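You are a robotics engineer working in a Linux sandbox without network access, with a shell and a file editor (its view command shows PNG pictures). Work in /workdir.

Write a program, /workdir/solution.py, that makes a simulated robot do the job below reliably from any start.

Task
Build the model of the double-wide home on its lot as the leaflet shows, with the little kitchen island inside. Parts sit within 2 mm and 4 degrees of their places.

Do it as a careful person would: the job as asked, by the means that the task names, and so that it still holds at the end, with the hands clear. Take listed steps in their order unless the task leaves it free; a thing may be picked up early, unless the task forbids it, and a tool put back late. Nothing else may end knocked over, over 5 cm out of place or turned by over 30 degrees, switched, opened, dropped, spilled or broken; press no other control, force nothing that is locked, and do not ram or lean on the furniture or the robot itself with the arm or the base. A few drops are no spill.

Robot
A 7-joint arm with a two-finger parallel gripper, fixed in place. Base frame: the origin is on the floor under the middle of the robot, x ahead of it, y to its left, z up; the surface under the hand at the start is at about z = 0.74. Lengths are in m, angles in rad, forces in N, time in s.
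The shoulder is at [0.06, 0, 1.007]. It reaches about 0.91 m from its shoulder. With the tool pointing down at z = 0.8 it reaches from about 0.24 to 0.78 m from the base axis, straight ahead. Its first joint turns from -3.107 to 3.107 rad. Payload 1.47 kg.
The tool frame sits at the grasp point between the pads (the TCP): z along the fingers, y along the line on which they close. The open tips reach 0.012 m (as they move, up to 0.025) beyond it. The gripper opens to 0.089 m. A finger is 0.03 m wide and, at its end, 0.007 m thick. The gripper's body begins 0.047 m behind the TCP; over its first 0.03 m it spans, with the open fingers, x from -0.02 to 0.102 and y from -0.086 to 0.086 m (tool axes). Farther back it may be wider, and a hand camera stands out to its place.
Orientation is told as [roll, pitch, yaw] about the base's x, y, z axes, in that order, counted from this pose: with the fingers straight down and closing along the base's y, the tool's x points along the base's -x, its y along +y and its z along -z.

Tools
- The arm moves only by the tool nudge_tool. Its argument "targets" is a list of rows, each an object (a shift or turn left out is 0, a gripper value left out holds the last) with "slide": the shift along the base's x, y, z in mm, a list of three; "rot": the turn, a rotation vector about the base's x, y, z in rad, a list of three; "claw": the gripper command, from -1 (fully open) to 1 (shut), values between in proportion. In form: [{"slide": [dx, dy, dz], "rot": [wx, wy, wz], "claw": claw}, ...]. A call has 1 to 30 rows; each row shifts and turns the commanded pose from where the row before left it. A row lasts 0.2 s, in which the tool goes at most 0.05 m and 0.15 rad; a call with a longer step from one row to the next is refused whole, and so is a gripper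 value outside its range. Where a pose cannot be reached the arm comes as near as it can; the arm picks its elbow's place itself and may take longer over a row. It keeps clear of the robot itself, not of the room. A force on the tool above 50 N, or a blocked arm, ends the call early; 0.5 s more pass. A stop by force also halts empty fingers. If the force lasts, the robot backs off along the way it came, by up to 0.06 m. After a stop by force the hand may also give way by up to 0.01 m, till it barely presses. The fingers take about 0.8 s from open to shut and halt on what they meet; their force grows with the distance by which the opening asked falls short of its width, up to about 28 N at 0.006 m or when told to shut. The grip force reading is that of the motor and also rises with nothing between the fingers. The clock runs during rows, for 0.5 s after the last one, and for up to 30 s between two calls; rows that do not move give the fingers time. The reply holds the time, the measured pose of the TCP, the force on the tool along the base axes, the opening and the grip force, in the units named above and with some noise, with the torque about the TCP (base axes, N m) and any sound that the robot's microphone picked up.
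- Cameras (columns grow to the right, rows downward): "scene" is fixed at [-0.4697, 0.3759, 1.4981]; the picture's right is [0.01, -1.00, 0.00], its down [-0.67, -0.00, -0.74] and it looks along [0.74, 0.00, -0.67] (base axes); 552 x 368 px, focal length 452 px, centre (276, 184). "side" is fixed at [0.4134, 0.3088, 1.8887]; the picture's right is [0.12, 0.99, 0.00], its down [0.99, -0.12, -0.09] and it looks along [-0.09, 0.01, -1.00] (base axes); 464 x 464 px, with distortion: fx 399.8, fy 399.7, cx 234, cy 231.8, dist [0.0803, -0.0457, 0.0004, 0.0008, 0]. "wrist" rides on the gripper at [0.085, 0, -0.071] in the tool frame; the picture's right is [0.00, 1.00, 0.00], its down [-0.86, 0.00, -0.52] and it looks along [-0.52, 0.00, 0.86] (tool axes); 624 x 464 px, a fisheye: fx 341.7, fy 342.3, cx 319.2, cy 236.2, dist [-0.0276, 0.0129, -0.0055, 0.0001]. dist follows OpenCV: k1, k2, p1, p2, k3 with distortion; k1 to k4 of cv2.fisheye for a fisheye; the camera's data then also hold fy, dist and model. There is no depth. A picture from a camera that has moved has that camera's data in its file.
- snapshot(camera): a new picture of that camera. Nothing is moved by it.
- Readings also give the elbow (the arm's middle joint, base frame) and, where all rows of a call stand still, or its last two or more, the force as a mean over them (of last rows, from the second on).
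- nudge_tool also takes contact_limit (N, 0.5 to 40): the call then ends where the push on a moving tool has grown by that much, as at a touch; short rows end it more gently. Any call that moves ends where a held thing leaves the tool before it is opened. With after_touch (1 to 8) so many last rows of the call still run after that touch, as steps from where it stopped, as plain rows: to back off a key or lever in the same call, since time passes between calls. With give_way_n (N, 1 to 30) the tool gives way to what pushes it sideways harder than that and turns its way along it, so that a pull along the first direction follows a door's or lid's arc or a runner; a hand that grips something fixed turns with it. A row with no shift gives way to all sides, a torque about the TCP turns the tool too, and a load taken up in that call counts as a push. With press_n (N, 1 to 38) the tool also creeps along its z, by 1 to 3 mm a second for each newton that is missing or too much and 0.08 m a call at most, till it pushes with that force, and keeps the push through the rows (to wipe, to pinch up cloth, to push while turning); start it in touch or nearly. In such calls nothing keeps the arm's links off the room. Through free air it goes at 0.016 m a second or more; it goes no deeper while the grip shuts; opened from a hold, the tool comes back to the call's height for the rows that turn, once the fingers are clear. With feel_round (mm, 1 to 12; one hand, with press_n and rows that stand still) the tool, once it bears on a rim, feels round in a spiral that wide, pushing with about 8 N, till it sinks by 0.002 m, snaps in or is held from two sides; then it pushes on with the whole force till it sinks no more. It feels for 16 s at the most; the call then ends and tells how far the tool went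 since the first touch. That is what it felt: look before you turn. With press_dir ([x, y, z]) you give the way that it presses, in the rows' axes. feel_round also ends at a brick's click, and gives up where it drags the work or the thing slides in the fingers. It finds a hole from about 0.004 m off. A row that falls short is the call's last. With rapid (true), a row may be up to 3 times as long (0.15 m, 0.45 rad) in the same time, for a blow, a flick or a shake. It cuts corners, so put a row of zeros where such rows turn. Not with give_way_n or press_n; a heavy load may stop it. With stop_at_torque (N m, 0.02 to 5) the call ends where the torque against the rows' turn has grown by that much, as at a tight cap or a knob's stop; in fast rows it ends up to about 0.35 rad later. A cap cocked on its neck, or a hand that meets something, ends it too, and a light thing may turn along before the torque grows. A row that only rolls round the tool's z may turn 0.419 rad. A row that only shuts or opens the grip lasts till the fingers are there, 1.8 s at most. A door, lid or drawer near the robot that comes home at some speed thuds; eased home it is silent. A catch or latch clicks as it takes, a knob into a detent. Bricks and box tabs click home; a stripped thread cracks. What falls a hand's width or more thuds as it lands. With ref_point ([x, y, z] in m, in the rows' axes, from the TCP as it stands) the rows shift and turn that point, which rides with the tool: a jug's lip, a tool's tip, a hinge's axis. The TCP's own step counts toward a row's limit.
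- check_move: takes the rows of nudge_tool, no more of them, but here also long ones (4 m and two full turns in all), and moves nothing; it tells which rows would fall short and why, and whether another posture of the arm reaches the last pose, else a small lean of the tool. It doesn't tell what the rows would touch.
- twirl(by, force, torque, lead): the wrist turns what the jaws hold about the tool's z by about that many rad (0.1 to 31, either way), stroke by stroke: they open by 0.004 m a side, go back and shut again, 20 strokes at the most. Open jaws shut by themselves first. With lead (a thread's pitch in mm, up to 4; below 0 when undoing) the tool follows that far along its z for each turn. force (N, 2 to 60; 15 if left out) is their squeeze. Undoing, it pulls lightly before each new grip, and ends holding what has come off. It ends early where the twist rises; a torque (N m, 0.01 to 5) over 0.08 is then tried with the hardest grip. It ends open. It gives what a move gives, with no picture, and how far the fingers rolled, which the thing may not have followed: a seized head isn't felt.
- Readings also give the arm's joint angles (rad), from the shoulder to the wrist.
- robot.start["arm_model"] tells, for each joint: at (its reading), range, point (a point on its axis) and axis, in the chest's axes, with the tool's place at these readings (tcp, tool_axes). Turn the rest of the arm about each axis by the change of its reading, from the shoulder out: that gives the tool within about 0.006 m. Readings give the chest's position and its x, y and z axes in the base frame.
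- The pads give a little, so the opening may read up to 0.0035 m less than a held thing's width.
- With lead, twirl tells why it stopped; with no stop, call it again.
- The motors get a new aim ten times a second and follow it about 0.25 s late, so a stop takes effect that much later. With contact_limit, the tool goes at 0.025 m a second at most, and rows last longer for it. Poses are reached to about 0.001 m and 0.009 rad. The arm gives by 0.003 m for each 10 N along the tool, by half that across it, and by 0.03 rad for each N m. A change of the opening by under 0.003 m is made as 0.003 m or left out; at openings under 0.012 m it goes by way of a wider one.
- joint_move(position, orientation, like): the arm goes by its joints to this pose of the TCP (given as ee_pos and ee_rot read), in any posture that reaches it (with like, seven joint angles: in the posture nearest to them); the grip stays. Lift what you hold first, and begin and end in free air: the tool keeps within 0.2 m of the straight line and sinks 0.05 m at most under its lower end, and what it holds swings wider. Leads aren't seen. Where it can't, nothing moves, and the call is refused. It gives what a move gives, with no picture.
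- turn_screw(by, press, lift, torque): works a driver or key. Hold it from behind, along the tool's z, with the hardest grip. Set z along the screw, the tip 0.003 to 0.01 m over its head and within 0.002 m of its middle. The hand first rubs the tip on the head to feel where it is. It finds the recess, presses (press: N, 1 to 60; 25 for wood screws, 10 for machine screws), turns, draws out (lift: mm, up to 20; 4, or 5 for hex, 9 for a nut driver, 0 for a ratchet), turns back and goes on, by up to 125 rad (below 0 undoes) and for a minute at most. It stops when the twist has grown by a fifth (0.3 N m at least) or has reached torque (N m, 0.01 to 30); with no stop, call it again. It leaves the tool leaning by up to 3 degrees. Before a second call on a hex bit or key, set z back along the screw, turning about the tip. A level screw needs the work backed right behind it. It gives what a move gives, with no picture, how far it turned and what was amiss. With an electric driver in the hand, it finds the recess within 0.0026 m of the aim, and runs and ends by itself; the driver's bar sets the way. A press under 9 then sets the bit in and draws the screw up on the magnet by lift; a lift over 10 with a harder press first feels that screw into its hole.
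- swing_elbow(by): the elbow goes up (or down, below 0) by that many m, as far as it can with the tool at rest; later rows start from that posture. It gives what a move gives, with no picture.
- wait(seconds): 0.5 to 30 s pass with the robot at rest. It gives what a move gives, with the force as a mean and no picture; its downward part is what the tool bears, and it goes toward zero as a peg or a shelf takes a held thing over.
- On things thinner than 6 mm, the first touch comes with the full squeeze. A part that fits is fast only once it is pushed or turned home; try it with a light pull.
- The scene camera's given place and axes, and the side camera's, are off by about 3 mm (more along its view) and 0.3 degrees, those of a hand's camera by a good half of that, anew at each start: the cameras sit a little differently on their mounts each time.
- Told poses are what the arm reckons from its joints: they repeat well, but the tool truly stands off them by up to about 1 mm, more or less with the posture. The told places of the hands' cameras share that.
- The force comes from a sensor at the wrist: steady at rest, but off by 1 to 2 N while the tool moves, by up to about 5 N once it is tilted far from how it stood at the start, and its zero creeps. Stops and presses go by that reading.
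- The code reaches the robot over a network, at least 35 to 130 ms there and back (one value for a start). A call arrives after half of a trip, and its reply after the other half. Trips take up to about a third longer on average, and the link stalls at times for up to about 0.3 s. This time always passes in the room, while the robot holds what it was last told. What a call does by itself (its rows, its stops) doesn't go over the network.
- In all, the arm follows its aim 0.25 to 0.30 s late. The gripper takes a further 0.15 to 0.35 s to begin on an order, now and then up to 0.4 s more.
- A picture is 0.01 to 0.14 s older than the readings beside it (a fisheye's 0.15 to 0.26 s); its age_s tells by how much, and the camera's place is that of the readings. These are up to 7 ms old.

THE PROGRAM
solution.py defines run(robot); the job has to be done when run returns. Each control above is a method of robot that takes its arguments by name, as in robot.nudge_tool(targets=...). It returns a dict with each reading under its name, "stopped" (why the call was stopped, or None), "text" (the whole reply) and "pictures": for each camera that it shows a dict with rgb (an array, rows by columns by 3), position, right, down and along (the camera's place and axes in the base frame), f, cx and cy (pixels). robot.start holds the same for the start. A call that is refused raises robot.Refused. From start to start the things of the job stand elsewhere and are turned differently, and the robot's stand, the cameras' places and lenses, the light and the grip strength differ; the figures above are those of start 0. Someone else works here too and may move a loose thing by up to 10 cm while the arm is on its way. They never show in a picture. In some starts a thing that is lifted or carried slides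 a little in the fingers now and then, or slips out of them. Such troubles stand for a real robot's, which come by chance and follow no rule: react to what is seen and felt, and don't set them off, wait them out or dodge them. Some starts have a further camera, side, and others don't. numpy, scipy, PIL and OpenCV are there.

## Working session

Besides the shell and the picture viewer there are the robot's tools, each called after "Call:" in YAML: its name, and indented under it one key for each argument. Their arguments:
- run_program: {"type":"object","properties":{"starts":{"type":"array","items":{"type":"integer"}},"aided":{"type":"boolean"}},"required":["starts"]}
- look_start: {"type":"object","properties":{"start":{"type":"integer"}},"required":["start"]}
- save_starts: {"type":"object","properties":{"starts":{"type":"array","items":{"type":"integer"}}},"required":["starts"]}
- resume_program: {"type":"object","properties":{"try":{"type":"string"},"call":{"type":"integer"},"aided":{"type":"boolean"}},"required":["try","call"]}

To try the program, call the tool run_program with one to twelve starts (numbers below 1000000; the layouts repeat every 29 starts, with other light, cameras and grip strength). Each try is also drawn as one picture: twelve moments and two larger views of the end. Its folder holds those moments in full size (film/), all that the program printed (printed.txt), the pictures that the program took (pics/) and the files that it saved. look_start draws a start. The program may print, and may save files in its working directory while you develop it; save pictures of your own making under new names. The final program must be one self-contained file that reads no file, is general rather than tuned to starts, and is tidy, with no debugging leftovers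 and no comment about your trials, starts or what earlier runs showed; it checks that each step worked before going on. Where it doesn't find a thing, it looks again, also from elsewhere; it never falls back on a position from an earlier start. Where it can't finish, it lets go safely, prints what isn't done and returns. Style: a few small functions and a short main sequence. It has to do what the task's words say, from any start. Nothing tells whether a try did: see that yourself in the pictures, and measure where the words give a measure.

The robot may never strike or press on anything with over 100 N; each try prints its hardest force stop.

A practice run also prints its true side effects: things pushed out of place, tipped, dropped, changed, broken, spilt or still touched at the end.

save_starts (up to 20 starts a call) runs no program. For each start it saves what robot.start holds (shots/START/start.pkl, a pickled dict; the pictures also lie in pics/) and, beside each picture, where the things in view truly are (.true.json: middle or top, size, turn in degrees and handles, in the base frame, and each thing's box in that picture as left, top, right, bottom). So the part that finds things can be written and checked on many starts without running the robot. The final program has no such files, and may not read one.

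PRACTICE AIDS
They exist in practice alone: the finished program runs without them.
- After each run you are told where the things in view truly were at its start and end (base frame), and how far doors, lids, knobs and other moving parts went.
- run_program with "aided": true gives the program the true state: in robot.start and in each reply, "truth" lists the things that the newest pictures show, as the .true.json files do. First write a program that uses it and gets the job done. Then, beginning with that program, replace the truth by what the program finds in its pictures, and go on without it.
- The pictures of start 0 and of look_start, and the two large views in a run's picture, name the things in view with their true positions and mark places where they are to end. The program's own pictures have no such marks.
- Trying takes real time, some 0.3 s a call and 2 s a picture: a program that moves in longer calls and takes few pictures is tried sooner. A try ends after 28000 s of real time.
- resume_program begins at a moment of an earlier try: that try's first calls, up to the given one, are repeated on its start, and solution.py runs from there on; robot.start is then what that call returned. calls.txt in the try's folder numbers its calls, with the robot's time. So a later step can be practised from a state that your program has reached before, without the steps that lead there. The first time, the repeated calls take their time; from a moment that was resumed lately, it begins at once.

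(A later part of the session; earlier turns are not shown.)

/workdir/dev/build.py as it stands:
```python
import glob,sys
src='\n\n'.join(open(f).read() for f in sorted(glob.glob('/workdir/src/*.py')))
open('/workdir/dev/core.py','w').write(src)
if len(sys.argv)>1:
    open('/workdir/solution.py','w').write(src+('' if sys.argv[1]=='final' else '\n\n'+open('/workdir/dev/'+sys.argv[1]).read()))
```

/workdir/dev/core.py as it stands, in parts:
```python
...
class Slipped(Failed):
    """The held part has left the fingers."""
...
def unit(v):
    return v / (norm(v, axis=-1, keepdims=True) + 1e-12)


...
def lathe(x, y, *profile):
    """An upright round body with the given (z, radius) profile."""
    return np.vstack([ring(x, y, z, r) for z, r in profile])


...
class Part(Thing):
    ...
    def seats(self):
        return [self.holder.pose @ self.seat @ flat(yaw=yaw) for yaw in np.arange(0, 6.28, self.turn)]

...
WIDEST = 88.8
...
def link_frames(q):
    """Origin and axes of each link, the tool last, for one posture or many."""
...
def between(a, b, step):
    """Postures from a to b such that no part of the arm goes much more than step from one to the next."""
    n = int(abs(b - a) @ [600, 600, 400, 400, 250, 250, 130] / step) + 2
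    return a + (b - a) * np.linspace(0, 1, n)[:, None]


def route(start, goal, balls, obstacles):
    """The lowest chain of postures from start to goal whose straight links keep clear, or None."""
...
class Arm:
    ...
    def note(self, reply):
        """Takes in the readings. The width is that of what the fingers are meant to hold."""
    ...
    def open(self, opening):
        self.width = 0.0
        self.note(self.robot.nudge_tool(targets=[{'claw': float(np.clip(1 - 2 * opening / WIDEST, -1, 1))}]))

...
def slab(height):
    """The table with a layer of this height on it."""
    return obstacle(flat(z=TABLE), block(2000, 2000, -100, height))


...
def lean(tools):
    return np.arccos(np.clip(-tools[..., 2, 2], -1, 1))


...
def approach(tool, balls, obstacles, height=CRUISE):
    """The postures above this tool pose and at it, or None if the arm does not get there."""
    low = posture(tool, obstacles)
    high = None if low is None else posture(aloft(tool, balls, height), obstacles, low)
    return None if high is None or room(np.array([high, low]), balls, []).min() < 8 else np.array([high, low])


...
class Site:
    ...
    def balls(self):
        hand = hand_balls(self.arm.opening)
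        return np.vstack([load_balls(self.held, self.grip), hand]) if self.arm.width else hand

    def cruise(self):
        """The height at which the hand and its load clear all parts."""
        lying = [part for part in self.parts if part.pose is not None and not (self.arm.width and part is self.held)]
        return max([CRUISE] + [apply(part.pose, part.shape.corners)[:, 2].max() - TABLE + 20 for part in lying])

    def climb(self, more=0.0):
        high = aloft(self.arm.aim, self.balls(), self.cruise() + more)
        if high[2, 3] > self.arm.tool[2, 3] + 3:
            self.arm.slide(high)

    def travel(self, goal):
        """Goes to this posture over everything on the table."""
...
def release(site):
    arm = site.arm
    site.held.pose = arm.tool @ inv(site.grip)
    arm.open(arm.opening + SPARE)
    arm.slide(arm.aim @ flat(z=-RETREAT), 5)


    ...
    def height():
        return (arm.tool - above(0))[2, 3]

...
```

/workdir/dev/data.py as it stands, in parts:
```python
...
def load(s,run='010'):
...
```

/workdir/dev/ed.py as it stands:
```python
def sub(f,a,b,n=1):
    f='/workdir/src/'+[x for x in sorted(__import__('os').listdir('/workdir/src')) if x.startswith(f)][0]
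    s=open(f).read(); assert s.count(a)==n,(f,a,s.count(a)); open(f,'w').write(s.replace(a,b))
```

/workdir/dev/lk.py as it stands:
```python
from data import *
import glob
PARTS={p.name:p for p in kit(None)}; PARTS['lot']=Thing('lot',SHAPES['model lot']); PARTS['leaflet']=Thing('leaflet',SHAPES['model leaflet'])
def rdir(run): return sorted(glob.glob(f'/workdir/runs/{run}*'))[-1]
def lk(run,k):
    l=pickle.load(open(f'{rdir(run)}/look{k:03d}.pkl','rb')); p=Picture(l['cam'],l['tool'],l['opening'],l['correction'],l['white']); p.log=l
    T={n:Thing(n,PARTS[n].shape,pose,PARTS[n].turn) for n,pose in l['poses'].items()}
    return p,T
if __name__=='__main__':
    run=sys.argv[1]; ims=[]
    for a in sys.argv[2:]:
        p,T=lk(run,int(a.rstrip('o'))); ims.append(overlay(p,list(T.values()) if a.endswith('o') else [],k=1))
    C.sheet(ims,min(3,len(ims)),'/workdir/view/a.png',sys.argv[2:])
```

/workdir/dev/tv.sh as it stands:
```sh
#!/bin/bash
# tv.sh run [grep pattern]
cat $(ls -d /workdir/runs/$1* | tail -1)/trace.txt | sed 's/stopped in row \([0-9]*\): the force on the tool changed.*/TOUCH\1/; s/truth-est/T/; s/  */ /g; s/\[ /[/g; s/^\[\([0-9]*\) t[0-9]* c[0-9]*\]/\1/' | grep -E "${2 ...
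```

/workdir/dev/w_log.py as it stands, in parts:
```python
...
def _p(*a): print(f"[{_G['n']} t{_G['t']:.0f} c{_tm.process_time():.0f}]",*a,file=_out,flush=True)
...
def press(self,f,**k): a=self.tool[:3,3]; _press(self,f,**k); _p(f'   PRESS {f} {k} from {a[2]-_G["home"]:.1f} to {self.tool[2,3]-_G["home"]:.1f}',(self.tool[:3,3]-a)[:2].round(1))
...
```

```bash
cd /workdir/dev; ./tv.sh 020_start101 | grep -n -A42 'FAILED it slipped' | cut -c1-130 | head -60; ./tv.sh 020_start10 'PRESS 6|feel' | cut -c1-100;  ./tv.sh 020_start100 'PRESS 6|feel|check_seat [a-z].*\+' | cut -c1-130; grep END ../runs/020*/trace.txt
```

```text
147:143 FAILED it slipped out of the fingers
148-144 nudge [0 0 0] -1.0 -> [410.9 355.4 880.1] F [0. 0.3 0.1] op 88.8 
149-144 STOCK
150-147 look 31 look_at 
151-151 look 32 look_at 
152-154 look 33 look_at 
153-154 fit:is_there island+0 0.75 sh0.53 [0.2 0.4 -0. ] [-0. 0. 8.] T [-1. -0.1 -0.5] yaw -0.2 tilt 0/0
154-154 fit:is_there porch+0 0.85 sh0.79 [-0.6 0.6 -0. ] [-0. -0. 1.] T [-0.2 0.2 -0. ] yaw -0.2 tilt 0/0
155-154 fit:is_there stairway+0 0.79 sh0.78 [0.6 0.9 -0. ] [0. -0. 2.] T [-1. -0.2 0. ] yaw 0.1 tilt 0/0
156-154 SIGHT cream section 0.61 T [-1. 0.1 0.3] yaw -0.3 tilt 0/0
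157-158 look 34 look_at 
158-162 look 35 look_at 
159-165 look 36 look_at 
160-165 SIGHT cream section 0.66 T [-0.9 -0. 0.8] yaw -0.3 tilt 0/0
161-165 STOCKED ['cream section'] missing []
162-165 PLAN cream section 0.8 w4.0 at [-0. 0. 37.7] lean 0/0 head 90 to [0. -0. 1.] [397. 5. 764.]
163-166 nudge [0 0 0] 0.68 -> [419.3 334.9 879.3] F [-0.1 0.3 0.4] op 14.4 
164-171 look 37 sight 
165-171 fit:is_there cream section+0 0.86 sh0.64 [0.3 0.5 -0. ] [1. -0. 0.] T [-1.2 -0.5 0. ] yaw -0.3 tilt 0/0
166-171 fit:is_there island+0 0.82 sh0.52 [-0. 0. -0.] [0. -0. -20.] T [-1. -0.1 -0.5] yaw 0.9 tilt 0/0
167-171 fit:is_there stairway+0 0.82 sh0.78 [-0.3 -0.5 -0. ] [0. -0. 10.] T [-1.3 -0.6 0. ] yaw -0.5 tilt 0/0
168-174 look 38 sight 
169-174 fit:is_there cream section+0 0.81 sh0.55 [0.3 0.2 -0. ] [-1. -0. -0.] T [-1.4 -0.7 0. ] yaw -0.3 tilt 0/0
170-174 fit:is_there island+0 0.80 sh0.53 [-0.3 -0.6 -0. ] [-0. -0. 18.] T [-1.3 -0.7 -0.5] yaw -0.1 tilt 0/0
171-174 fit:is_there stairway+0 0.83 sh0.78 [-0.1 -0.6 -0. ] [-0. 0. -10.] T [-1.5 -1.1 0. ] yaw 0.1 tilt 0/0
172-177 look 39 sight 
173-177 fit:is_there cream section+0 0.81 sh0.49 [-0.2 -0.2 -0. ] [-1. 0. -0.] T [-1.3 -0.5 0. ] yaw -0.3 tilt 0/0
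174-177 fit:is_there island+0 0.75 sh0.37 [0.2 0.3 -0. ] [-0. 0. -5.] T [-1.1 -0.4 -0.5] yaw 0.2 tilt 0/0
175-177 fit:is_there stairway+0 0.81 sh0.78 [-0. 0.1 -0. ] [-0. 0. -1.] T [-1.5 -1. 0. ] yaw 0.1 tilt 0/0
176-178 nudge [0 0 0] 1.0 -> [410.8 355.3 777.2] F [-0.3 0. 0.3] op 4.0 
177-183 look 40 sight INHAND [-0.4 -0.2 -0. ] tilt 0
178-183 fit:sight_building lot+3 0.80 sh0.18 [-0.2 -0.2 -0.6] [1. -2. -2.] T [-0.1 -0.3 0.6] yaw 0.5 tilt 0/0
179-183 fit:sight_load cream section+0 0.84 sh0.51 [-0.4 -0.3 -0.1] [1. 1. -0.] T [0. -0.1 -0. ] yaw 0.2 tilt 0/0
180-183 fit:sight_load cream section+0 0.84 sh0.51 [-0.4 -0.2 -0.1] [1. 2. -0.] T [0. -0. -0.1] yaw 0.2 tilt 0/0
181-186 look 41 sight INHAND [-0.6 -0.3 0.1] tilt 0
182-186 fit:sight_building lot+3 0.78 sh0.09 [-0. 0.1 -0.6] [4. -2. -1.] T [-0.2 -0.3 0.6] yaw 0.5 tilt 0/0
183-186 fit:sight_load cream section+0 0.80 sh0.45 [-0.1 0. 0.1] [-1. 1. 1.] T [-0.1 0.1 -0. ] yaw -0.3 tilt 0/0
184-186 fit:sight_load cream section+0 0.80 sh0.45 [-0.1 -0. 0.2] [-2. 1. 1.] T [-0.1 0. 0.1] yaw -0.3 tilt 0/0
185-189 look 42 sight INHAND [-1.3 -0.7 -0. ] tilt 0
186-189 fit:sight_building lot+3 0.74 sh0.09 [-0.2 -0.2 -0.5] [2. -1. -0.] T [-0.1 -0.4 0.5] yaw 0.6 tilt 0/0
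187-189 fit:sight_load cream section+0 0.80 sh0.44 [-0. -0.1 -0.1] [-0. 0. -0.] T [-0.8 0.4 -0.1] yaw -0.3 tilt 0/0
188-189 fit:sight_load cream section+0 0.80 sh0.44 [0. -0.1 -0.2] [0. 1. -0.] T [-0.9 0.4 -0.1] yaw -0.3 tilt 0/0
189-191 nudge [0.04 -0.02 -16. ] 0 -> [397. 4.5 801.2] F [-0.2 -0.4 0.4] op 4.0 TOUCH14
54 PRESS 6 {} from 0.0 to 0.0 [0.1 -0.1]
87 PRESS 6 {} from -0.1 to -0.1 [0.1 0. ]
123 PRESS 6 {} from -0.0 to -0.0 [0.1 0. ]
192 PRESS 6 {} from 0.4 to 0.4 [0.1 0. ]
228 PRESS 6 {} from 0.8 to 0.7 [0.5 0.1]
262 PRESS 6 {} from 0.4 to 0.4 [0.5 0. ]
296 PRESS 6 {} from 2.6 to 0.4 [0.2 0. ]
329 PRESS 6 {} from -1.2 to -1.4 [0.4 -0.2]
365 PRESS 6 {} from 7.6 to 6.8 [0.3 0. ]
366 PRESS 5 {'feel_round': 4} from 6.8 to -0.3 [-1. 1.]
401 PRESS 6 {} from -0.1 to -0.2 [0.1 0. ]
434 PRESS 6 {} from 14.4 to 8.5 [0.1 0.2]
435 PRESS 5 {'feel_round': 4} from 8.5 to -0.0 [-1.8 0.8]
469 PRESS 6 {} from 6.4 to 1.2 [-0.1 0. ]
505 PRESS 6 {} from 6.9 to 6.6 [0.1 -0.2]
506 PRESS 5 {'feel_round': 4} from 6.6 to 0.8 [0.2 -0.2]
64 PRESS 6 {} from -0.0 to -0.0 [0.1 0. ]
69 fit:check_seat back chassis+0 0.80 sh0.60 [-0.4 -0.1 -0.2] [-5. -1. 1.] T [0.2 -1.3 -0.4] yaw -0.6 tilt 0/1
98 PRESS 6 {} from -0.2 to -0.2 [0.1 0. ]
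103 fit:check_seat front chassis+0 0.85 sh0.60 [0. -0.1 -0.2] [5. 2. -0.] T [-2. -1.3 -0.3] yaw -0.5 tilt 0/0
134 PRESS 6 {} from 0.4 to 0.3 [0.3 0.1]
139 fit:check_seat grey section+0 0.81 sh0.58 [0.1 -0. -0. ] [3. 4. -2.] T [0. -1.4 -0.3] yaw -0.5 tilt 0/0
168 PRESS 6 {} from 0.4 to 0.3 [0.2 0. ]
173 fit:check_seat cream section+0 0.85 sh0.45 [0.1 0.3 0.2] [1. 0. 1.] T [-2.4 -1.2 -0.4] yaw -0.6 tilt 0/0
202 PRESS 6 {} from 4.0 to -0.4 [0.1 0.3]
207 fit:check_seat island+0 0.84 sh0.45 [-0.1 -0.6 -0.4] [-16. -2. -0.] T [-2.2 -1.9 -0.8] yaw 0.5 tilt 0/1
235 PRESS 6 {} from -0.3 to -0.4 [-0.2 -0.3]
240 fit:check_seat chimney roof+0 0.84 sh0.26 [0.1 -0.7 0.5] [-13. 3. 4.] T [-1.9 -1.5 -1.3] yaw -0.4 tilt 0/0
268 PRESS 6 {} from 0.0 to 0.0 [0.4 0.1]
273 fit:check_seat cooler roof+0 0.90 sh0.33 [-0.3 -0. -0.2] [-5. -0. 5.] T [-1.8 -1.6 -1.1] yaw 0.1 tilt 0/0
305 PRESS 6 {} from -0.3 to -0.4 [-0.1 -0.2]
310 fit:check_seat ridge cap+0 0.85 sh0.19 [0.4 -1. 1.6] [5. -2. 0.] T [-1.2 -3.1 -0.4] yaw -0.4 tilt 0/0
362 PRESS 6 {} from 5.3 to -1.3 [-0.2 0.1]
367 fit:check_seat porch+0 0.89 sh0.12 [-0. -1.9 -1.6] [-1. 1. -1.] T [-4. -1.1 0.3] yaw -0.3 tilt 0/0
404 PRESS 6 {} from 6.2 to 3.7 [0.2 -0.2]
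405 PRESS 5 {'feel_round': 4} from 3.7 to -1.3 [-2.9 -0.5]
410 fit:check_seat stairway+0 0.62 sh0.34 [-0.1 0.2 -0.7] [8. 10. 17.] T [-1.9 -1.1 -0.5] yaw 0.8 tilt 0/1
444 PRESS 6 {} from 13.9 to 3.4 [0. -0.2]
445 PRESS 5 {'feel_round': 4} from 3.4 to -1.1 [-3.5 -1.3]
450 fit:check_seat canopy+0 0.88 sh0.04 [-0.6 0.4 -0.8] [-2. -11. 18.] T [-2.4 -1. -0.3] yaw -0.3 tilt 0/1
481 PRESS 6 {} from 5.4 to -1.2 [0.2 0. ]
486 fit:check_seat sign+0 0.71 sh0.60 [-0.4 -0. -1.7] [-2. 8. 5.] T [-1. -0.7 0.4] yaw -0.1 tilt 0/1
517 PRESS 6 {} from 7.0 to 7.0 [0.2 0.1]
518 PRESS 5 {'feel_round': 4} from 7.0 to -1.3 [-3.1 -0.7]
523 fit:check_seat tree+0 0.65 sh0.13 [1.5 -1.7 3.4] [3. 15. 1.] T [-3.8 0. -4.4] yaw 5.0 tilt 0/1
../runs/020_start100/trace.txt:[553 t869 c94] END
../runs/020_start101/trace.txt:[540 t839 c125] END
```

```bash
cd /workdir/dev; python3 - <<'EOF'
from ed import sub
sub('20','''    crown = lathe(0, 0, (23.3, 15.8), (26, 17.8), (49, 17.8), (65, 11.8), (76, 0.8))
    solids = [lathe(0, 0, (0, 16), (10, 15.7)), lathe(0, 0, (10, 4.5), (23.3, 4.5)), crown]
''','''    crown = lathe(0, 0, (23.4, 16), (26, 18.5), (49, 18.5), (65, 12.8), (71, 7.5), (77.6, 0.7))
    solids = [lathe(0, 0, (0, 16), (9.7, 15.1)), lathe(0, 0, (9.7, 4.5), (23.4, 4.5)), crown]
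''')
sub('20','axis, 35.6) for','axis, 36.4) for')
sub('70','''        arm.press(6)
        if height() > 2:
            arm.press(5, feel_round=4)
        if height() < part.depth - 2:
            arm.press(9)
        if height() < 2:
            return release(site)
''','''        for search in ({}, {'feel_round': 4}):
            arm.press(5.5, **search)
            if height() < part.depth - 2:
                arm.press(9)
            if height() < 2:
                return release(site)
''')
EOF
cat w_log.py > w_tmp.py; cat >> w_tmp.py <<'EOF'
_R=np.random.default_rng(int(_tm.time()))
def _drop(site,tool):
    arm=site.arm; site.climb(); stops=approach(tool,site.balls(),site.fixtures)
    path=route(arm.q,stops[0],site.balls(),[slab(site.cruise()-20)]+site.fixtures)
    qs=np.vstack([between(a,b,6) for a,b in zip(path,path[1:])]); P=link_frames(qs)[6][0]; s=np.r_[0,np.cumsum(norm(np.diff(P,axis=0),axis=1))]
    k=int(np.searchsorted(s,_R.uniform(0,max(s[-1]-70,1)))); k=min(k,len(qs)-2); d=unit(P[min(k+8,len(P)-1)]-P[k])
    if k>2: site.travel(qs[k])
    v=_R.uniform(8,30); w=arm.width; arm.width=0.0; arm.aim=None
    arm.note(arm.robot.nudge_tool(targets=[{'slide':(v*d).tolist(),'claw':float(1-2*(w+8)/WIDEST)}]*3))
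    _p('CHAOS',site.held.name,f'at {s[k]:.0f} of {s[-1]:.0f} v {5*v:.0f}'); raise Slipped('chaos')
_insert=insert
def insert(site,part,which):
    if not hasattr(part,'dropped'):
        part.dropped=True
        if _R.uniform()<_CHAOS: _drop(site,part.seats()[which]@site.grip)
    _insert(site,part,which)
_CHAOS=0.7
EOF
cp w_tmp.py w_chaos.py; rm w_chaos0.py; python3 build.py w_chaos.py
```

```text
(no output)
```

Call:
run_program:
  starts: [102,103]
  aided: true

```text
start 102: the program ran to its end; ended at 1725 s after 857 calls; force stops 0; side effects: none; picture: runs/021_start102/film.png
truly, at the start (base frame, m): model lot middle [0.341, 0.278, 0.755], turned -40.0 degrees; model chassis middle [0.225, 0.448, 0.746], turned 39.0 degrees; model chassis middle [0.156, 0.481, 0.746], turned 45.0 degrees; cream model section middle [0.103, 0.526, 0.76], turned 44.0 degrees; grey model section middle [0.049, 0.599, 0.76], turned 42.0 degrees; model island middle [0.007, 0.643, 0.746], turned 62.0 degrees; cooler roof middle [0.485, 0.133, 0.755], turned 43.0 degrees; chimney roof middle [0.548, 0.076, 0.758], turned 45.0 degrees; ridge cap middle [0.655, -0.01, 0.752], turned 74.0 degrees; model porch middle [0.232, 0.614, 0.748], turned -33.0 degrees; model stairway middle [0.174, 0.707, 0.746], turned -47.0 degrees; porch canopy middle [0.639, 0.212, 0.768], turned 143.0 degrees; model tree middle [0.683, 0.264, 0.778], turned 170.0 degrees; yard sign middle [0.708, 0.179, 0.758], turned 52.0 degrees; model leaflet middle [0.457, 0.446, 0.89], turned -45.0 degrees; wide window middle [0.535, 0.535, 1.085], slid to -0.0 (shut 0.0, open 0.3)
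truly, at the end (base frame, m): model lot middle [0.342, 0.278, 0.755], turned -40.0 degrees; model chassis middle [0.385, 0.329, 0.758], turned -40.0 degrees; model chassis middle [0.35, 0.287, 0.758], turned -40.0 degrees; cream model section middle [0.35, 0.288, 0.784], turned -40.0 degrees; grey model section middle [0.385, 0.33, 0.784], turned 140.0 degrees; model island middle [0.319, 0.313, 0.775], turned 140.0 degrees; cooler roof middle [0.348, 0.287, 0.813], turned -40.0 degrees; chimney roof middle [0.386, 0.332, 0.816], turned 140.0 degrees; ridge cap middle [0.367, 0.31, 0.819], turned -40.0 degrees; model porch middle [0.342, 0.231, 0.76], turned -39.0 degrees; model stairway middle [0.343, 0.448, 0.746], turned -42.0 degrees; porch canopy middle [0.639, 0.212, 0.768], turned 143.0 degrees; model tree middle [0.683, 0.264, 0.778], turned 170.0 degrees; yard sign middle [0.708, 0.179, 0.758], turned 52.0 degrees; model leaflet middle [0.457, 0.446, 0.89], turned -45.0 degrees; wide window middle [0.535, 0.535, 1.085], slid to -0.0 (shut 0.0, open 0.3)
truly, parts that move: wide window slides from 0 (shut) to 300 (open) mm: -0 at the start, -0 to -0 on the way, -0 at the end
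front chassis: chaos
grey section: chaos
cream section: chaos
island: the island is not where it was
island: chaos
island: the hand met something on its way
cooler roof: chaos
porch: chaos
stairway: chaos
stairway: there is no way to grip it
stairway: there is no way to grip it
stairway: there is no way to grip it
stairway: there is no way to grip it
stairway: there is no way to grip it
stairway: there is no way to grip it
stairway: there is no way to grip it
stairway: there is no way to grip it
stairway: there is no way to grip it
stairway: there is no way to grip it
stairway: there is no way to grip it
Not built in: stairway, canopy, sign, tree

start 103: the program ran to its end; ended at 2063 s after 1190 calls; force stops 0; side effects: none; picture: runs/021_start103/film.png
truly, at the start (base frame, m): model lot middle [0.405, 0.241, 0.755], turned -42.0 degrees; model chassis middle [0.261, 0.396, 0.746], turned 42.0 degrees; model chassis middle [0.19, 0.43, 0.746], turned 45.0 degrees; cream model section middle [0.146, 0.5, 0.76], turned 47.0 degrees; grey model section middle [0.073, 0.546, 0.76], turned 44.0 degrees; model island middle [0.189, 0.689, 0.746], turned -31.0 degrees; cooler roof middle [0.549, 0.084, 0.755], turned 46.0 degrees; chimney roof middle [0.619, 0.02, 0.758], turned 47.0 degrees; ridge cap middle [0.672, -0.03, 0.752], turned -133.0 degrees; model porch middle [0.047, 0.647, 0.748], turned 77.0 degrees; model stairway middle [0.237, 0.614, 0.746], turned -47.0 degrees; porch canopy middle [0.826, 0.048, 0.768], turned 65.0 degrees; model tree middle [0.683, 0.224, 0.778], turned -73.0 degrees; yard sign middle [0.743, 0.101, 0.758], turned 20.0 degrees; model leaflet middle [0.493, 0.41, 0.89], turned -45.0 degrees; wide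 window middle [0.57, 0.499, 1.085], slid to -0.0 (shut 0.0, open 0.3)
truly, at the end (base frame, m): model lot middle [0.405, 0.241, 0.755], turned -42.0 degrees; model chassis middle [0.45, 0.292, 0.758], turned -42.0 degrees; model chassis middle [0.413, 0.251, 0.758], turned 138.0 degrees; cream model section middle [0.414, 0.251, 0.784], turned -42.0 degrees; grey model section middle [0.45, 0.292, 0.784], turned 138.0 degrees; model island middle [0.383, 0.278, 0.775], turned -42.0 degrees; cooler roof middle [0.413, 0.25, 0.813], turned -42.0 degrees; chimney roof middle [0.452, 0.294, 0.816], turned 138.0 degrees; ridge cap middle [0.433, 0.272, 0.819], turned -42.0 degrees; model porch middle [0.404, 0.195, 0.76], turned 138.0 degrees; model stairway middle [0.381, 0.17, 0.758], turned -42.0 degrees; porch canopy middle [0.405, 0.195, 0.78], turned -42.0 degrees; model tree middle [0.284, 0.263, 0.79], turned 141.0 degrees; yard sign middle [0.315, 0.209, 0.77], turned 137.0 degrees; model leaflet middle [0.656, 0.233, 0.89], turned -44.0 degrees; wide window middle [0.57, 0.499, 1.085], slid to -0.0 (shut 0.0, open 0.3)
truly, parts that move: wide window slides from 0 (shut) to 300 (open) mm: -0 at the start, -0 to -0 on the way, -0 at the end
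front chassis: chaos
island: chaos
cooler roof: chaos
ridge cap: chaos
ridge cap: the ridge cap is not where it was
porch: chaos
stairway: chaos
sign: chaos
sign: the arm refuses the move
tree: chaos
tree: there is no free way
tree: there is no free way
tree: the arm refuses the move
```

```bash
cd /workdir/dev; ./tv.sh 021_start103 'FAIL|CHAOS|SIGHT|PLAN|REFUS|STOCKED|PRESS 5.5 \{.f' | cut -c1-170; python3 - <<'EOF'
from lk import *
prev=None
for f in sorted(glob.glob(rdir('021_start103')+'/look*.pkl')):
    l=pickle.load(open(f,'rb')); t=[t for t in l['truth'] or [] if 'leaflet' in t['name']]
    if t and (t[0]['centre'],t[0]['yaw'])!=prev: prev=t[0]['centre'],t[0]['yaw']; print(f[-7:-4],t[0])
EOF
```

```text
27 PLAN back chassis 2.2 w12 at [-0. 0. 31.] lean 0/0 head 90 to [0. -0. 1.] [451. 292. 752.]
61 PLAN front chassis 2.2 w12 at [0. 0. 31.] lean 0/0 head -90 to [-0. -0. 1.] [413. 251. 752.]
78 CHAOS front chassis at 131 of 291 v 106
78 FAILED chaos
90 SIGHT front chassis 0.51 T [-0.9 -0.5 -0. ] yaw -0.3 tilt 0/0
101 SIGHT front chassis 0.54 T [-1. -0.4 -0.1] yaw -0.3 tilt 0/0
101 STOCKED ['front chassis'] missing []
101 PLAN front chassis 2.7 w12 at [0. 0. 29.] lean 0/0 head -90 to [-0. 0. 1.] [414. 251. 753.]
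131 PLAN grey section 1.5 w4.0 at [-0. 4. 37.7] lean 0/0 head 90 to [-0. 0. 1.] [451. 292. 764.]
168 PLAN cream section 1.1 w4.0 at [-0. 0. 37.7] lean 0/0 head 90 to [0. 0. 1.] [413. 251. 764.]
203 PLAN island 2.3 w35.9 at [0. 0. 28.4] lean 0/0 head -90 to [-0. -0. 1.] [385. 278. 769.]
221 CHAOS island at 160 of 556 v 109
221 FAILED chaos
232 SIGHT island 0.59 T [-1.1 -1.1 -0.2] yaw -0.4 tilt 0/4
243 SIGHT island 0.59 T [-1.1 -0.7 0.3] yaw -0.3 tilt 0/5
243 STOCKED ['island'] missing []
243 PLAN island 2.3 w35.9 at [0. 0. 28.4] lean 0/0 head -90 to [-0. -0. 1.] [385. 278. 769.]
275 PLAN chimney roof 1.2 w14.0 at [-0. -6. 48.1] lean 0/0 head 90 to [-0. -0. 1.] [451. 292. 798.]
312 PLAN cooler roof 1.6 w18.0 at [-0. -6. 48.1] lean 0/0 head 90 to [0. -0. 1.] [414. 251. 798.]
332 CHAOS cooler roof at 134 of 220 v 66
332 FAILED chaos
343 SIGHT cooler roof 0.68 T [-1.5 0. 0.3] yaw 0.4 tilt 14/13
354 SIGHT cooler roof 0.64 T [-1.7 -0.3 0.6] yaw 0.4 tilt 14/13
354 STOCKED ['cooler roof'] missing []
354 PLAN cooler roof 2.3 w18.0 at [-0. -2. 49.7] lean 3/10 head 90 to [-0. 0. 1.] [415. 251. 798.]
385 PLAN ridge cap 1.7 w18.0 at [22. 0. 41.1] lean 0/0 head 0 to [0. 0. 1.] [434. 272. 807.]
404 CHAOS ridge cap at 248 of 448 v 85
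404 FAILED chaos
416 SIGHT ridge cap 0.48 T [-1.7 -0.1 -0.1] yaw 0.3 tilt 164/164
428 SIGHT ridge cap 0.45 T [-1.7 -0.2 0.3] yaw 0.4 tilt 164/165
428 STOCKED ['ridge cap'] missing []
428 PLAN ridge cap inf 
428 PLAN ridge cap inf 
428 PLAN ridge cap inf 
428 PLAN ridge cap 5.8 w18.0 at [10.9 0. -9.5] lean 18/10 head 0 to [-0. -0. -1.] [155. 472. 764.]
449 PLAN ridge cap inf 
449 PLAN ridge cap inf 
449 PLAN ridge cap 7.4 w18.0 at [-37. 0. -4.3] lean 50/40 head 0 to [-1. -0. 0.] [211. 457. 840.]
463 FAILED the ridge cap is not where it was
479 SIGHT ridge cap 0.43 T [-1.4 -0.9 -0.6] yaw 0.2 tilt 164/166
490 SIGHT ridge cap 0.43 T [-1.2 -1.2 -0.4] yaw 0.2 tilt 164/165
490 STOCKED ['ridge cap'] missing []
490 PLAN ridge cap inf 
490 PLAN ridge cap inf 
490 PLAN ridge cap 9.7 w18.0 at [-11.8 -0. -10.3] lean 33/60 head 180 to [-1. 0. -0.] [141. 473. 840.]
516 PLAN ridge cap 7.1 w18.0 at [-39.2 0. 40.3] lean 30/60 head 0 to [0. 0. 1.] [433. 273. 808.]
516 PLAN ridge cap 4.6 w18.0 at [-43.7 0. 32.6] lean 30/60 head 0 to [-0. 0. 1.] [155. 472. 740.]
543 PLAN ridge cap 1.8 w18.0 at [22. 0. 41.1] lean 0/0 head 0 to [0. 0. 1.] [433. 273. 808.]
575 PRESS 5.5 {'feel_round': 4} from 13.1 to 4.9 [-0.6 0. ]
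587 PLAN porch 2.0 w57.8 at [-0. 9. 26.4] lean 0/0 head 90 to [0. 0. 1.] [404. 195. 753.]
607 CHAOS porch at 148 of 621 v 133
607 FAILED chaos
619 SIGHT porch 0.65 T [-1.2 -1.1 0.4] yaw 0.5 tilt 0/1
630 SIGHT porch 0.64 T [-1.2 -0.9 0.4] yaw 0.6 tilt 0/1
630 STOCKED ['porch'] missing []
630 PLAN porch 1.8 w57.8 at [-0. 9. 26.4] lean 0/0 head 90 to [-0. 0. 1.] [403. 195. 753.]
665 PLAN stairway 3.0 w30.0 at [-0. -7. 27.8] lean 0/0 head 90 to [-0. 0. 1.] [382. 171. 753.]
684 CHAOS stairway at 62 of 517 v 67
684 FAILED chaos
695 SIGHT stairway 0.66 T [-0.6 -0.9 0.6] yaw 0.5 tilt 0/1
707 SIGHT stairway 0.67 T [-0.5 -0.9 0.6] yaw 0.0 tilt 0/1
707 STOCKED ['stairway'] missing []
707 PLAN stairway 2.9 w30.0 at [0. -7. 27.8] lean 0/0 head -90 to [0. -0. 1.] [382. 171. 753.]
744 PLAN canopy 2.9 w55.4 at [-0. 0.4 62.6] lean 20/20 head -90 to [-0. -0. 1.] [404. 195. 752.]
776 PRESS 5.5 {'feel_round': 4} from 14.2 to -0.5 [0.1 -0.4]
781 PLAN sign 0.7 w5.6 at [-0. 0. 40.7] lean 0/0 head 0 to [0. 0. 1.] [317. 209. 752.]
800 CHAOS sign at 380 of 472 v 129
800 FAILED chaos
811 SIGHT sign 0.53 T [-0.9 -0.6 1. ] yaw 0.3 tilt 107/106
822 SIGHT sign 0.56 T [-1. -0.4 1. ] yaw 0.1 tilt 107/106
822 STOCKED ['sign'] missing []
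822 PLAN sign inf 
822 PLAN sign inf 
822 PLAN sign 3.8 w42.0 at [-0. 24.7 15.6] lean 22/1 head 90 to [-0. 1. -0.2] [540. 8. 748.]
842 PLAN sign inf 
842 PLAN sign 8.7 w42.0 at [-0. 25.1 28.1] lean 39/60 head -90 to [0. 0. 1.] [155. 472. 740.]
860 REFUSED joint_move it found no way there; nothing moved
860 FAILED the arm refuses the move
886 STOCKED ['sign'] missing []
886 PLAN sign 0.8 w42.0 at [0. 0. 35.8] lean 0/0 head -90 to [0. 0. 1.] [316. 209. 753.]
918 PLAN tree 1.3 w36.4 at [0. -3.2 56. ] lean 10/10 head -90 to [-0. -0. 1.] [285. 265. 753.]
938 CHAOS tree at 33 of 496 v 84
938 FAILED chaos
955 SIGHT tree 0.32 T [-1.4 -0.5 -0.7] yaw -12.0 tilt 0/0
975 SIGHT tree 0.36 T [-1.1 -0.3 -1.3] yaw 3.6 tilt 0/0
975 STOCKED ['tree'] missing []
975 PLAN tree 1.9 w36.4 at [-0.4 0.7 56.7] lean 10/10 head 120 to [0. -0. 1.] [284. 264. 753.]
993 FAILED there is no free way
993 FAILED there is no free way
993 FAILED there is no free way
993 FAILED there is no free way
993 FAILED there is no free way
993 FAILED there is no free way
993 FAILED there is no free way
1003 FAILED there is no free way
1015 SIGHT tree 0.31 T [-1.7 -0.8 -0.5] yaw -4.7 tilt 0/0
1033 SIGHT tree 0.36 T [-1.4 -0.6 -0.8] yaw -12.6 tilt 0/0
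1033 STOCKED ['tree'] missing []
1033 PLAN tree 1.6 w36.4 at [-1.6 -2.8 56. ] lean 10/10 head 60 to [-0. -0. 1.] [284. 265. 751.]
1051 FAILED there is no free way
1051 FAILED there is no free way
1051 FAILED there is no free way
1051 FAILED there is no free way
1051 FAILED there is no free way
1051 FAILED there is no free way
1051 FAILED there is no free way
1077 SIGHT tree 0.36 T [-1.8 -0.2 0.1] yaw 2.9 tilt 90/90
1092 SIGHT tree 0.34 T [-2. -0.3 -0.7] yaw 4.2 tilt 90/89
1092 STOCKED ['tree'] missing []
1092 PLAN tree 9.6 w36.4 at [26.7 15.4 37.3] lean 49/60 head -150 to [-0. 0. 1.] [284. 264. 752.]
1092 PLAN tree 9.4 w36.4 at [26.7 15.4 37.3] lean 49/60 head -150 to [0. 0. 1.] [155. 472. 740.]
1109 REFUSED joint_move it found no way there; nothing moved
1109 FAILED the arm refuses the move
1136 STOCKED ['tree'] missing []
1136 PLAN tree 0.2 w36.4 at [-0. -0. 54.3] lean 0/0 head 30 to [-0. 0. 1.] [284. 265. 753.]
1186 STOCKED [] missing []
000 {'name': 'model leaflet', 'centre': [0.493, 0.41, 0.89], 'size': [0.42, 0.095, 0.3], 'yaw': -45.0, 'tilt': 0, 'foot_top_z': [0.74, 1.04]}
220 {'name': 'model leaflet', 'centre': [0.656, 0.233, 0.89], 'size': [0.42, 0.095, 0.3], 'yaw': -44.0, 'tilt': 0, 'foot_top_z': [0.74, 1.04]}
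```

View /workdir/runs/021_start103/film.png

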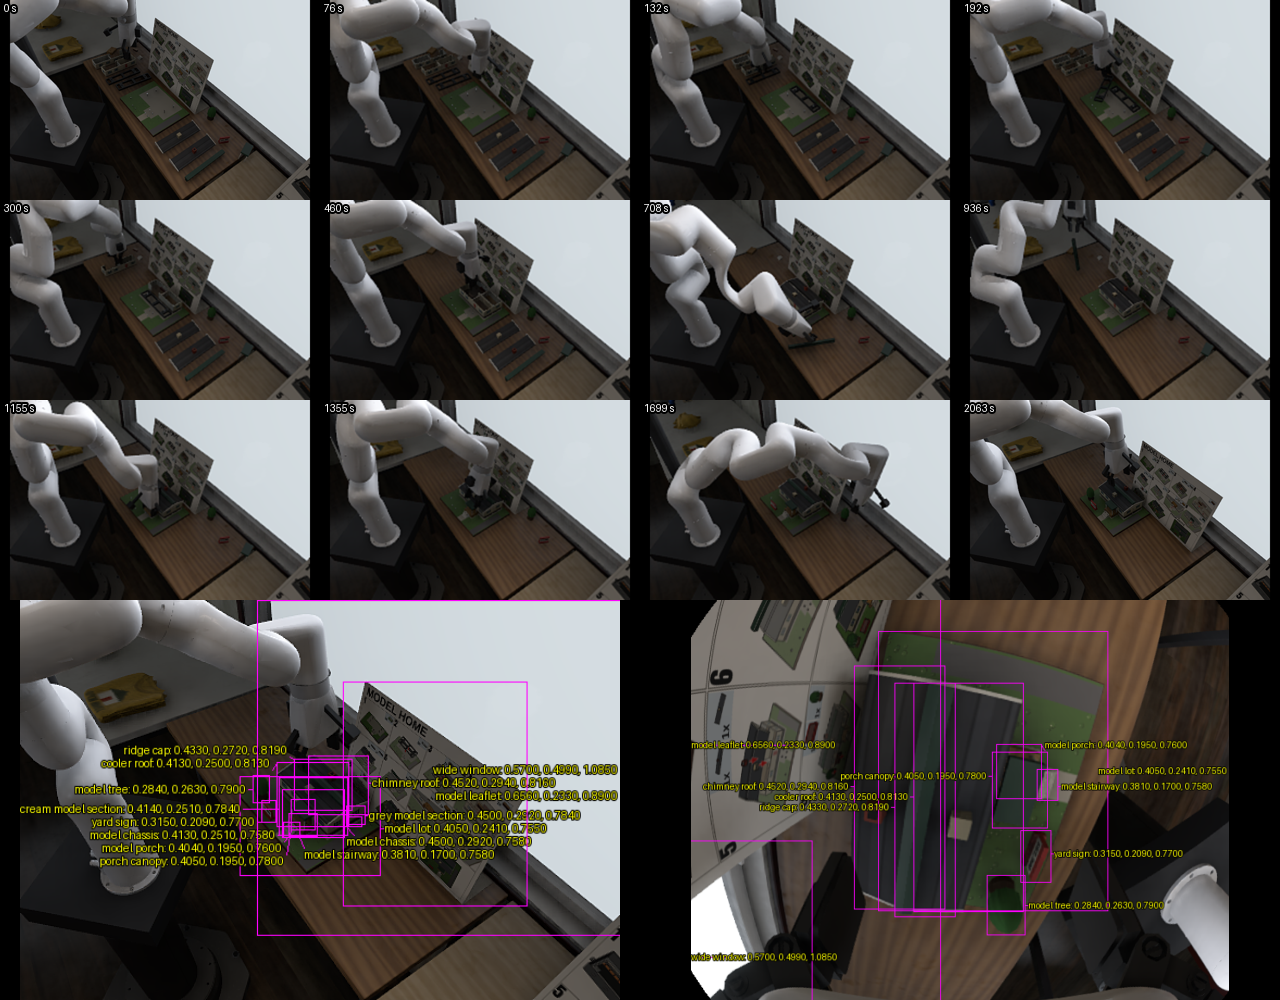

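```bash
cd /workdir/dev; ./tv.sh 021_start103 | awk '$1>=972 && $1<=1062' | grep -v 'fit:is_there' | cut -c1-170; grep -n -E '^(99[0-9]|10[0-5][0-9])\b' ../runs/021_start103/calls.txt | cut -c1-100 | head -3; head -3 ../runs/021_start103/calls.txt; python3 lk.py 021_start103 212o 214o 216o 219o 220o 221o
```

```text
975 look 195 look_at 
975 SIGHT tree 0.36 T [-1.1 -0.3 -1.3] yaw 3.6 tilt 0/0
975 STOCKED ['tree'] missing []
975 PLAN tree 1.9 w36.4 at [-0.4 0.7 56.7] lean 10/10 head 120 to [0. -0. 1.] [284. 264. 753.]
976 nudge [0 0 0] -0.05 -> [696.3 189.2 872.9] F [-0.1 0.9 -0.3] op 45.9 
984 look 196 sight 
987 look 197 sight 
990 look 198 sight 
991 nudge [0 0 0] 1.0 -> [653.9 213.3 797.5] F [-0.1 0.8 -0.1] op 36.0 
993 FAILED there is no free way
993 FAILED there is no free way
993 FAILED there is no free way
993 FAILED there is no free way
993 FAILED there is no free way
993 FAILED there is no free way
993 FAILED there is no free way
995 look 199 set_down INHAND [0.3 0.1 0.9] tilt 0
995 fit:sight_load tree+0 0.61 sh0.12 [-0.2 1. -0. ] [-1. -0. -0.] T [-0.8 -0.6 -0.8] yaw -4.0 tilt 0/0
995 fit:sight_load tree+0 0.70 sh0.12 [-0.8 1.1 -0.2] [0. 16. 0.] T [-1.2 -0.6 -1. ] yaw -4.0 tilt 0/1
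998 nudge [0 0 0] -0.04 -> [653.2 213. 863.4] F [-0.5 1.1 -0.2] op 46.5 
1000 nudge [0 0 0] -0.14 -> [657.5 211.4 892.6] F [0. 1.2 -0.2] op 50.5 
1003 nudge [0 0 0] -1.0 -> [662.5 209.8 935.6] F [-0.3 0.8 -0.4] op 88.3 
1003 STOCK
1003 FAILED there is no free way
1006 look 200 look_at 
1009 look 201 look_at 
1015 look 202 look_at 
1015 fit:sight_building lot+12 0.71 sh0.34 [-0.4 0.2 -0.7] [-4. -1. 1.] T [-1.8 -1.6 0.7] yaw -0.1 tilt 0/0
1015 SIGHT tree 0.31 T [-1.7 -0.8 -0.5] yaw -4.7 tilt 0/0
1022 look 203 look_at 
1027 look 204 look_at 
1033 look 205 look_at 
1033 SIGHT tree 0.36 T [-1.4 -0.6 -0.8] yaw -12.6 tilt 0/0
1033 STOCKED ['tree'] missing []
1033 PLAN tree 1.6 w36.4 at [-1.6 -2.8 56. ] lean 10/10 head 60 to [-0. -0. 1.] [284. 265. 751.]
1034 nudge [0 0 0] -0.05 -> [695.8 189. 873.2] F [-0.3 0.7 -0.2] op 46.5 
1042 look 206 sight 
1045 look 207 sight 
1048 look 208 sight 
1049 nudge [0 0 0] 1.0 -> [656.9 211.9 796.2] F [-0.3 1. -0.3] op 34.7 
1051 FAILED there is no free way
1051 FAILED there is no free way
1051 FAILED there is no free way
1051 FAILED there is no free way
1051 FAILED there is no free way
1051 FAILED there is no free way
1051 FAILED there is no free way
1053 look 209 set_down INHAND [0.3 0.3 1. ] tilt 0
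1053 fit:sight_load tree+0 0.58 sh0.10 [-0. 0.6 -0. ] [-1. -0. -0.] T [-0.6 -0.3 -0.9] yaw -13.6 tilt 0/0
1053 fit:sight_load tree+0 0.67 sh0.10 [-2.3 0.9 1.5] [1. 35. 0.] T [-2.3 -0.1 0.5] yaw -13.6 tilt 0/2
1056 nudge [0 0 0] -0.01 -> [654.6 211.5 861.7] F [-0.3 0.9 -0.2] op 45.0 
1058 nudge [0 0 0] -0.1 -> [658.9 210.2 891.9] F [-0.2 0.9 -0.4] op 48.7 
1061 nudge [0 0 0] -1.0 -> [663. 209. 936.7] F [-0.2 0.9 -0.5] op 88.7 
1061 STOCK
990:990 1716.5 s snapshot
991:991 1718.0 s nudge_tool
992:992 1719.2 s nudge_tool
1 2.3 s nudge_tool
2 4.4 s joint_move
3 6.4 s joint_move
```

View /workdir/view/a.png

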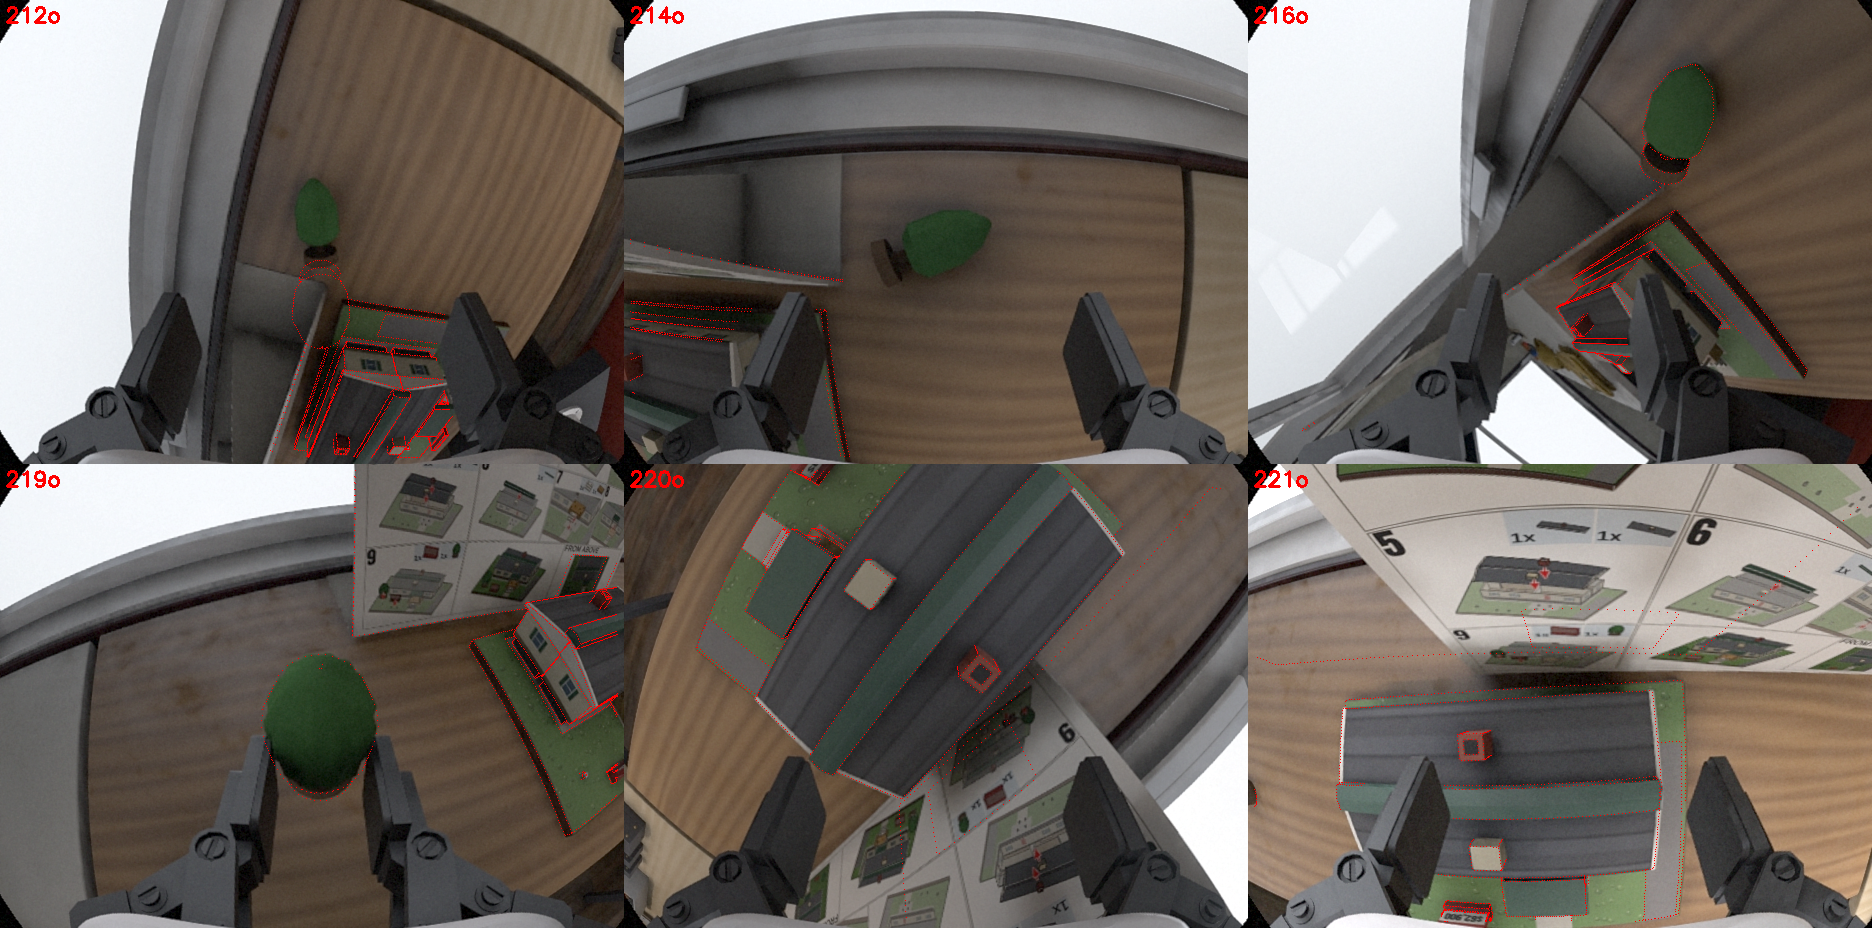

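```bash
cd /workdir/dev; ./tv.sh 021_start103 | awk '$1>=1092 && $1<=1138' | grep -v 'fit:is_there' | cut -c1-170; sed -n 1106,1130p ../runs/021_start103/calls.txt;  ./tv.sh 021_start103 | awk '$1>=842 && $1<=880' | grep -v 'fit:is_there' | cut -c1-170; ls ../runs/021_start103 | grep -v look; python3 - <<'EOF'
from lk import *
for k in (217,218,219,220,221):
    p,T=lk('021_start103',k); print(k,p.log['q'],p.tool[:3,3],np.degrees(lean(p.tool)))
EOF
```

```text
1092 look 215 look_at 
1092 SIGHT tree 0.34 T [-2. -0.3 -0.7] yaw 4.2 tilt 90/89
1092 STOCKED ['tree'] missing []
1092 PLAN tree 9.6 w36.4 at [26.7 15.4 37.3] lean 49/60 head -150 to [-0. 0. 1.] [284. 264. 752.]
1092 PLAN tree 9.4 w36.4 at [26.7 15.4 37.3] lean 49/60 head -150 to [0. 0. 1.] [155. 472. 740.]
1093 nudge [0 0 0] -0.05 -> [704.6 199.6 879.2] F [-0.3 0.8 -0.1] op 46.8 
1098 look 216 sight 
1101 look 217 sight 
1104 look 218 sight 
1105 nudge [0 0 0] 1.0 -> [670.9 181.1 781.5] F [-0.7 1.3 1.6] op 33.5 
1109 REFUSED joint_move it found no way there; nothing moved
1109 FAILED the arm refuses the move
1114 look 219 set_down INHAND [-2.8 -0.3 3.8] tilt 2
1114 fit:sight_load tree+0 0.48 sh0.10 [0.3 0. 0. ] [0. 0. 0.] T [1.2 1.1 -4.6] yaw 8.0 tilt 2/0
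1114 fit:sight_load tree+0 0.55 sh0.10 [1.2 0.1 0.8] [0. -10. 0.] T [0.3 0.6 -3.2] yaw 8.0 tilt 2/1
1116 nudge [0. 0. -23.] 0 -> [128.9 456.9 781.9] F [-0.2 0.7 0.4] op 33.5 TOUCH12
1117 nudge [0 0 0] 0.02 -> [128.9 456.9 781.9] F [-0.3 0.7 -0.2] op 43.1 
1119 nudge [0 0 0] -0.06 -> [106.8 443.3 796.6] F [-0.4 0.8 -0.4] op 47.1 
1122 nudge [0 0 0] -1.0 -> [84.4 429.6 879.1] F [-0.2 0.9 -0.3] op 88.7 
1122 STOCK
1126 look 220 look_at 
1131 look 221 look_at 
1136 look 222 look_at 
1136 fit:sight_building lot+12 0.74 sh0.18 [-0.3 0.1 0.2] [-4. 5. -0.] T [-1.7 -1.4 -0.2] yaw -0.0 tilt 0/0
1136 STOCKED ['tree'] missing []
1136 PLAN tree 0.2 w36.4 at [-0. -0. 54.3] lean 0/0 head 30 to [-0. 0. 1.] [284. 265. 753.]
1137 nudge [0 0 0] -0.05 -> [510.5 244.6 907.1] F [0. 1.1 0. ] op 46.8 
1106 1939.5 s nudge_tool
1107 1941.1 s nudge_tool
1108 1942.5 s joint_move
1109 1944.8 s joint_move
1110 1946.6 s joint_move
1111 1948.7 s joint_move
1112 1950.8 s joint_move
1113 1951.9 s wait
1114 1951.9 s snapshot
1115 1956.8 s nudge_tool
1116 1959.7 s nudge_tool
1117 1960.9 s nudge_tool
1118 1962.8 s nudge_tool
1119 1964.1 s nudge_tool
1120 1965.9 s nudge_tool
1121 1967.2 s nudge_tool
1122 1968.6 s nudge_tool
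1123 1970.8 s joint_move
1124 1973.0 s joint_move
1125 1974.0 s wait
1126 1974.1 s snapshot
1127 1975.3 s joint_move
1128 1977.1 s joint_move
1129 1978.9 s joint_move
1130 1980.0 s wait
842 PLAN sign inf 
842 PLAN sign 8.7 w42.0 at [-0. 25.1 28.1] lean 39/60 head -90 to [0. 0. 1.] [155. 472. 740.]
844 nudge [0 0 0] -0.17 -> [552.7 21.8 878.4] F [0.1 0.8 -0.1] op 52.4 
848 look 173 sight 
852 look 174 sight 
855 look 175 sight 
856 nudge [0 0 0] 1.0 -> [563.5 33. 769.1] F [0. 0.7 0.1] op 41.8 
860 REFUSED joint_move it found no way there; nothing moved
860 FAILED the arm refuses the move
866 look 176 set_down INHAND [-1.8 0.3 1.7] tilt 0
866 fit:sight_load sign+0 0.72 sh0.54 [-0.1 -0.1 0. ] [1. 0. -1.] T [0.7 0.1 -2.3] yaw -0.0 tilt 0/0
866 fit:sight_load sign+0 0.78 sh0.54 [0.8 0.4 2.8] [-1. 8. -1.] T [-0.3 -0.2 0.2] yaw -0.0 tilt 0/0
868 nudge [0. 0. -23.] 0 -> [136.4 454.7 770.9] F [-0.3 0.9 0.3] op 41.8 TOUCH15
869 nudge [0 0 0] -0.17 -> [136.8 453.4 771. ] F [-0.1 0.7 -0.1] op 52.1 
871 nudge [0 0 0] -0.26 -> [118.4 436.1 785.8] F [-0.1 0.7 -0.3] op 56.1 
874 nudge [0 0 0] -1.0 -> [100.2 416.7 877.8] F [-0.1 0.9 -0.4] op 88.7 
874 STOCK
879 look 177 look_at 
calls.txt
film
film.png
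pics
printed.txt
solution.py
trace.txt
217 [-0.04  1.    0.04  1.17  0.79  1.38 -0.12] [675.9 160.5 800.4] 49.189458706427374
218 [-0.01  1.    0.05  1.21  0.81  1.31 -0.14] [670.7 181.1 780.6] 49.050387426793286
219 [ 1.19  0.72  0.88  2.21  1.44 -1.51 -0.49] [128.4 456.7 894.3] 59.58803109045149
220 [ 0.52  0.25  0.04  1.89  0.09  1.12 -2.57] [477.  277.7 906.5] 8.31279120897073
221 [ 0.47 -0.07  0.1   2.52  0.63  0.19 -0.8 ] [482.6 251.9 906.2] 31.341214768967706
```

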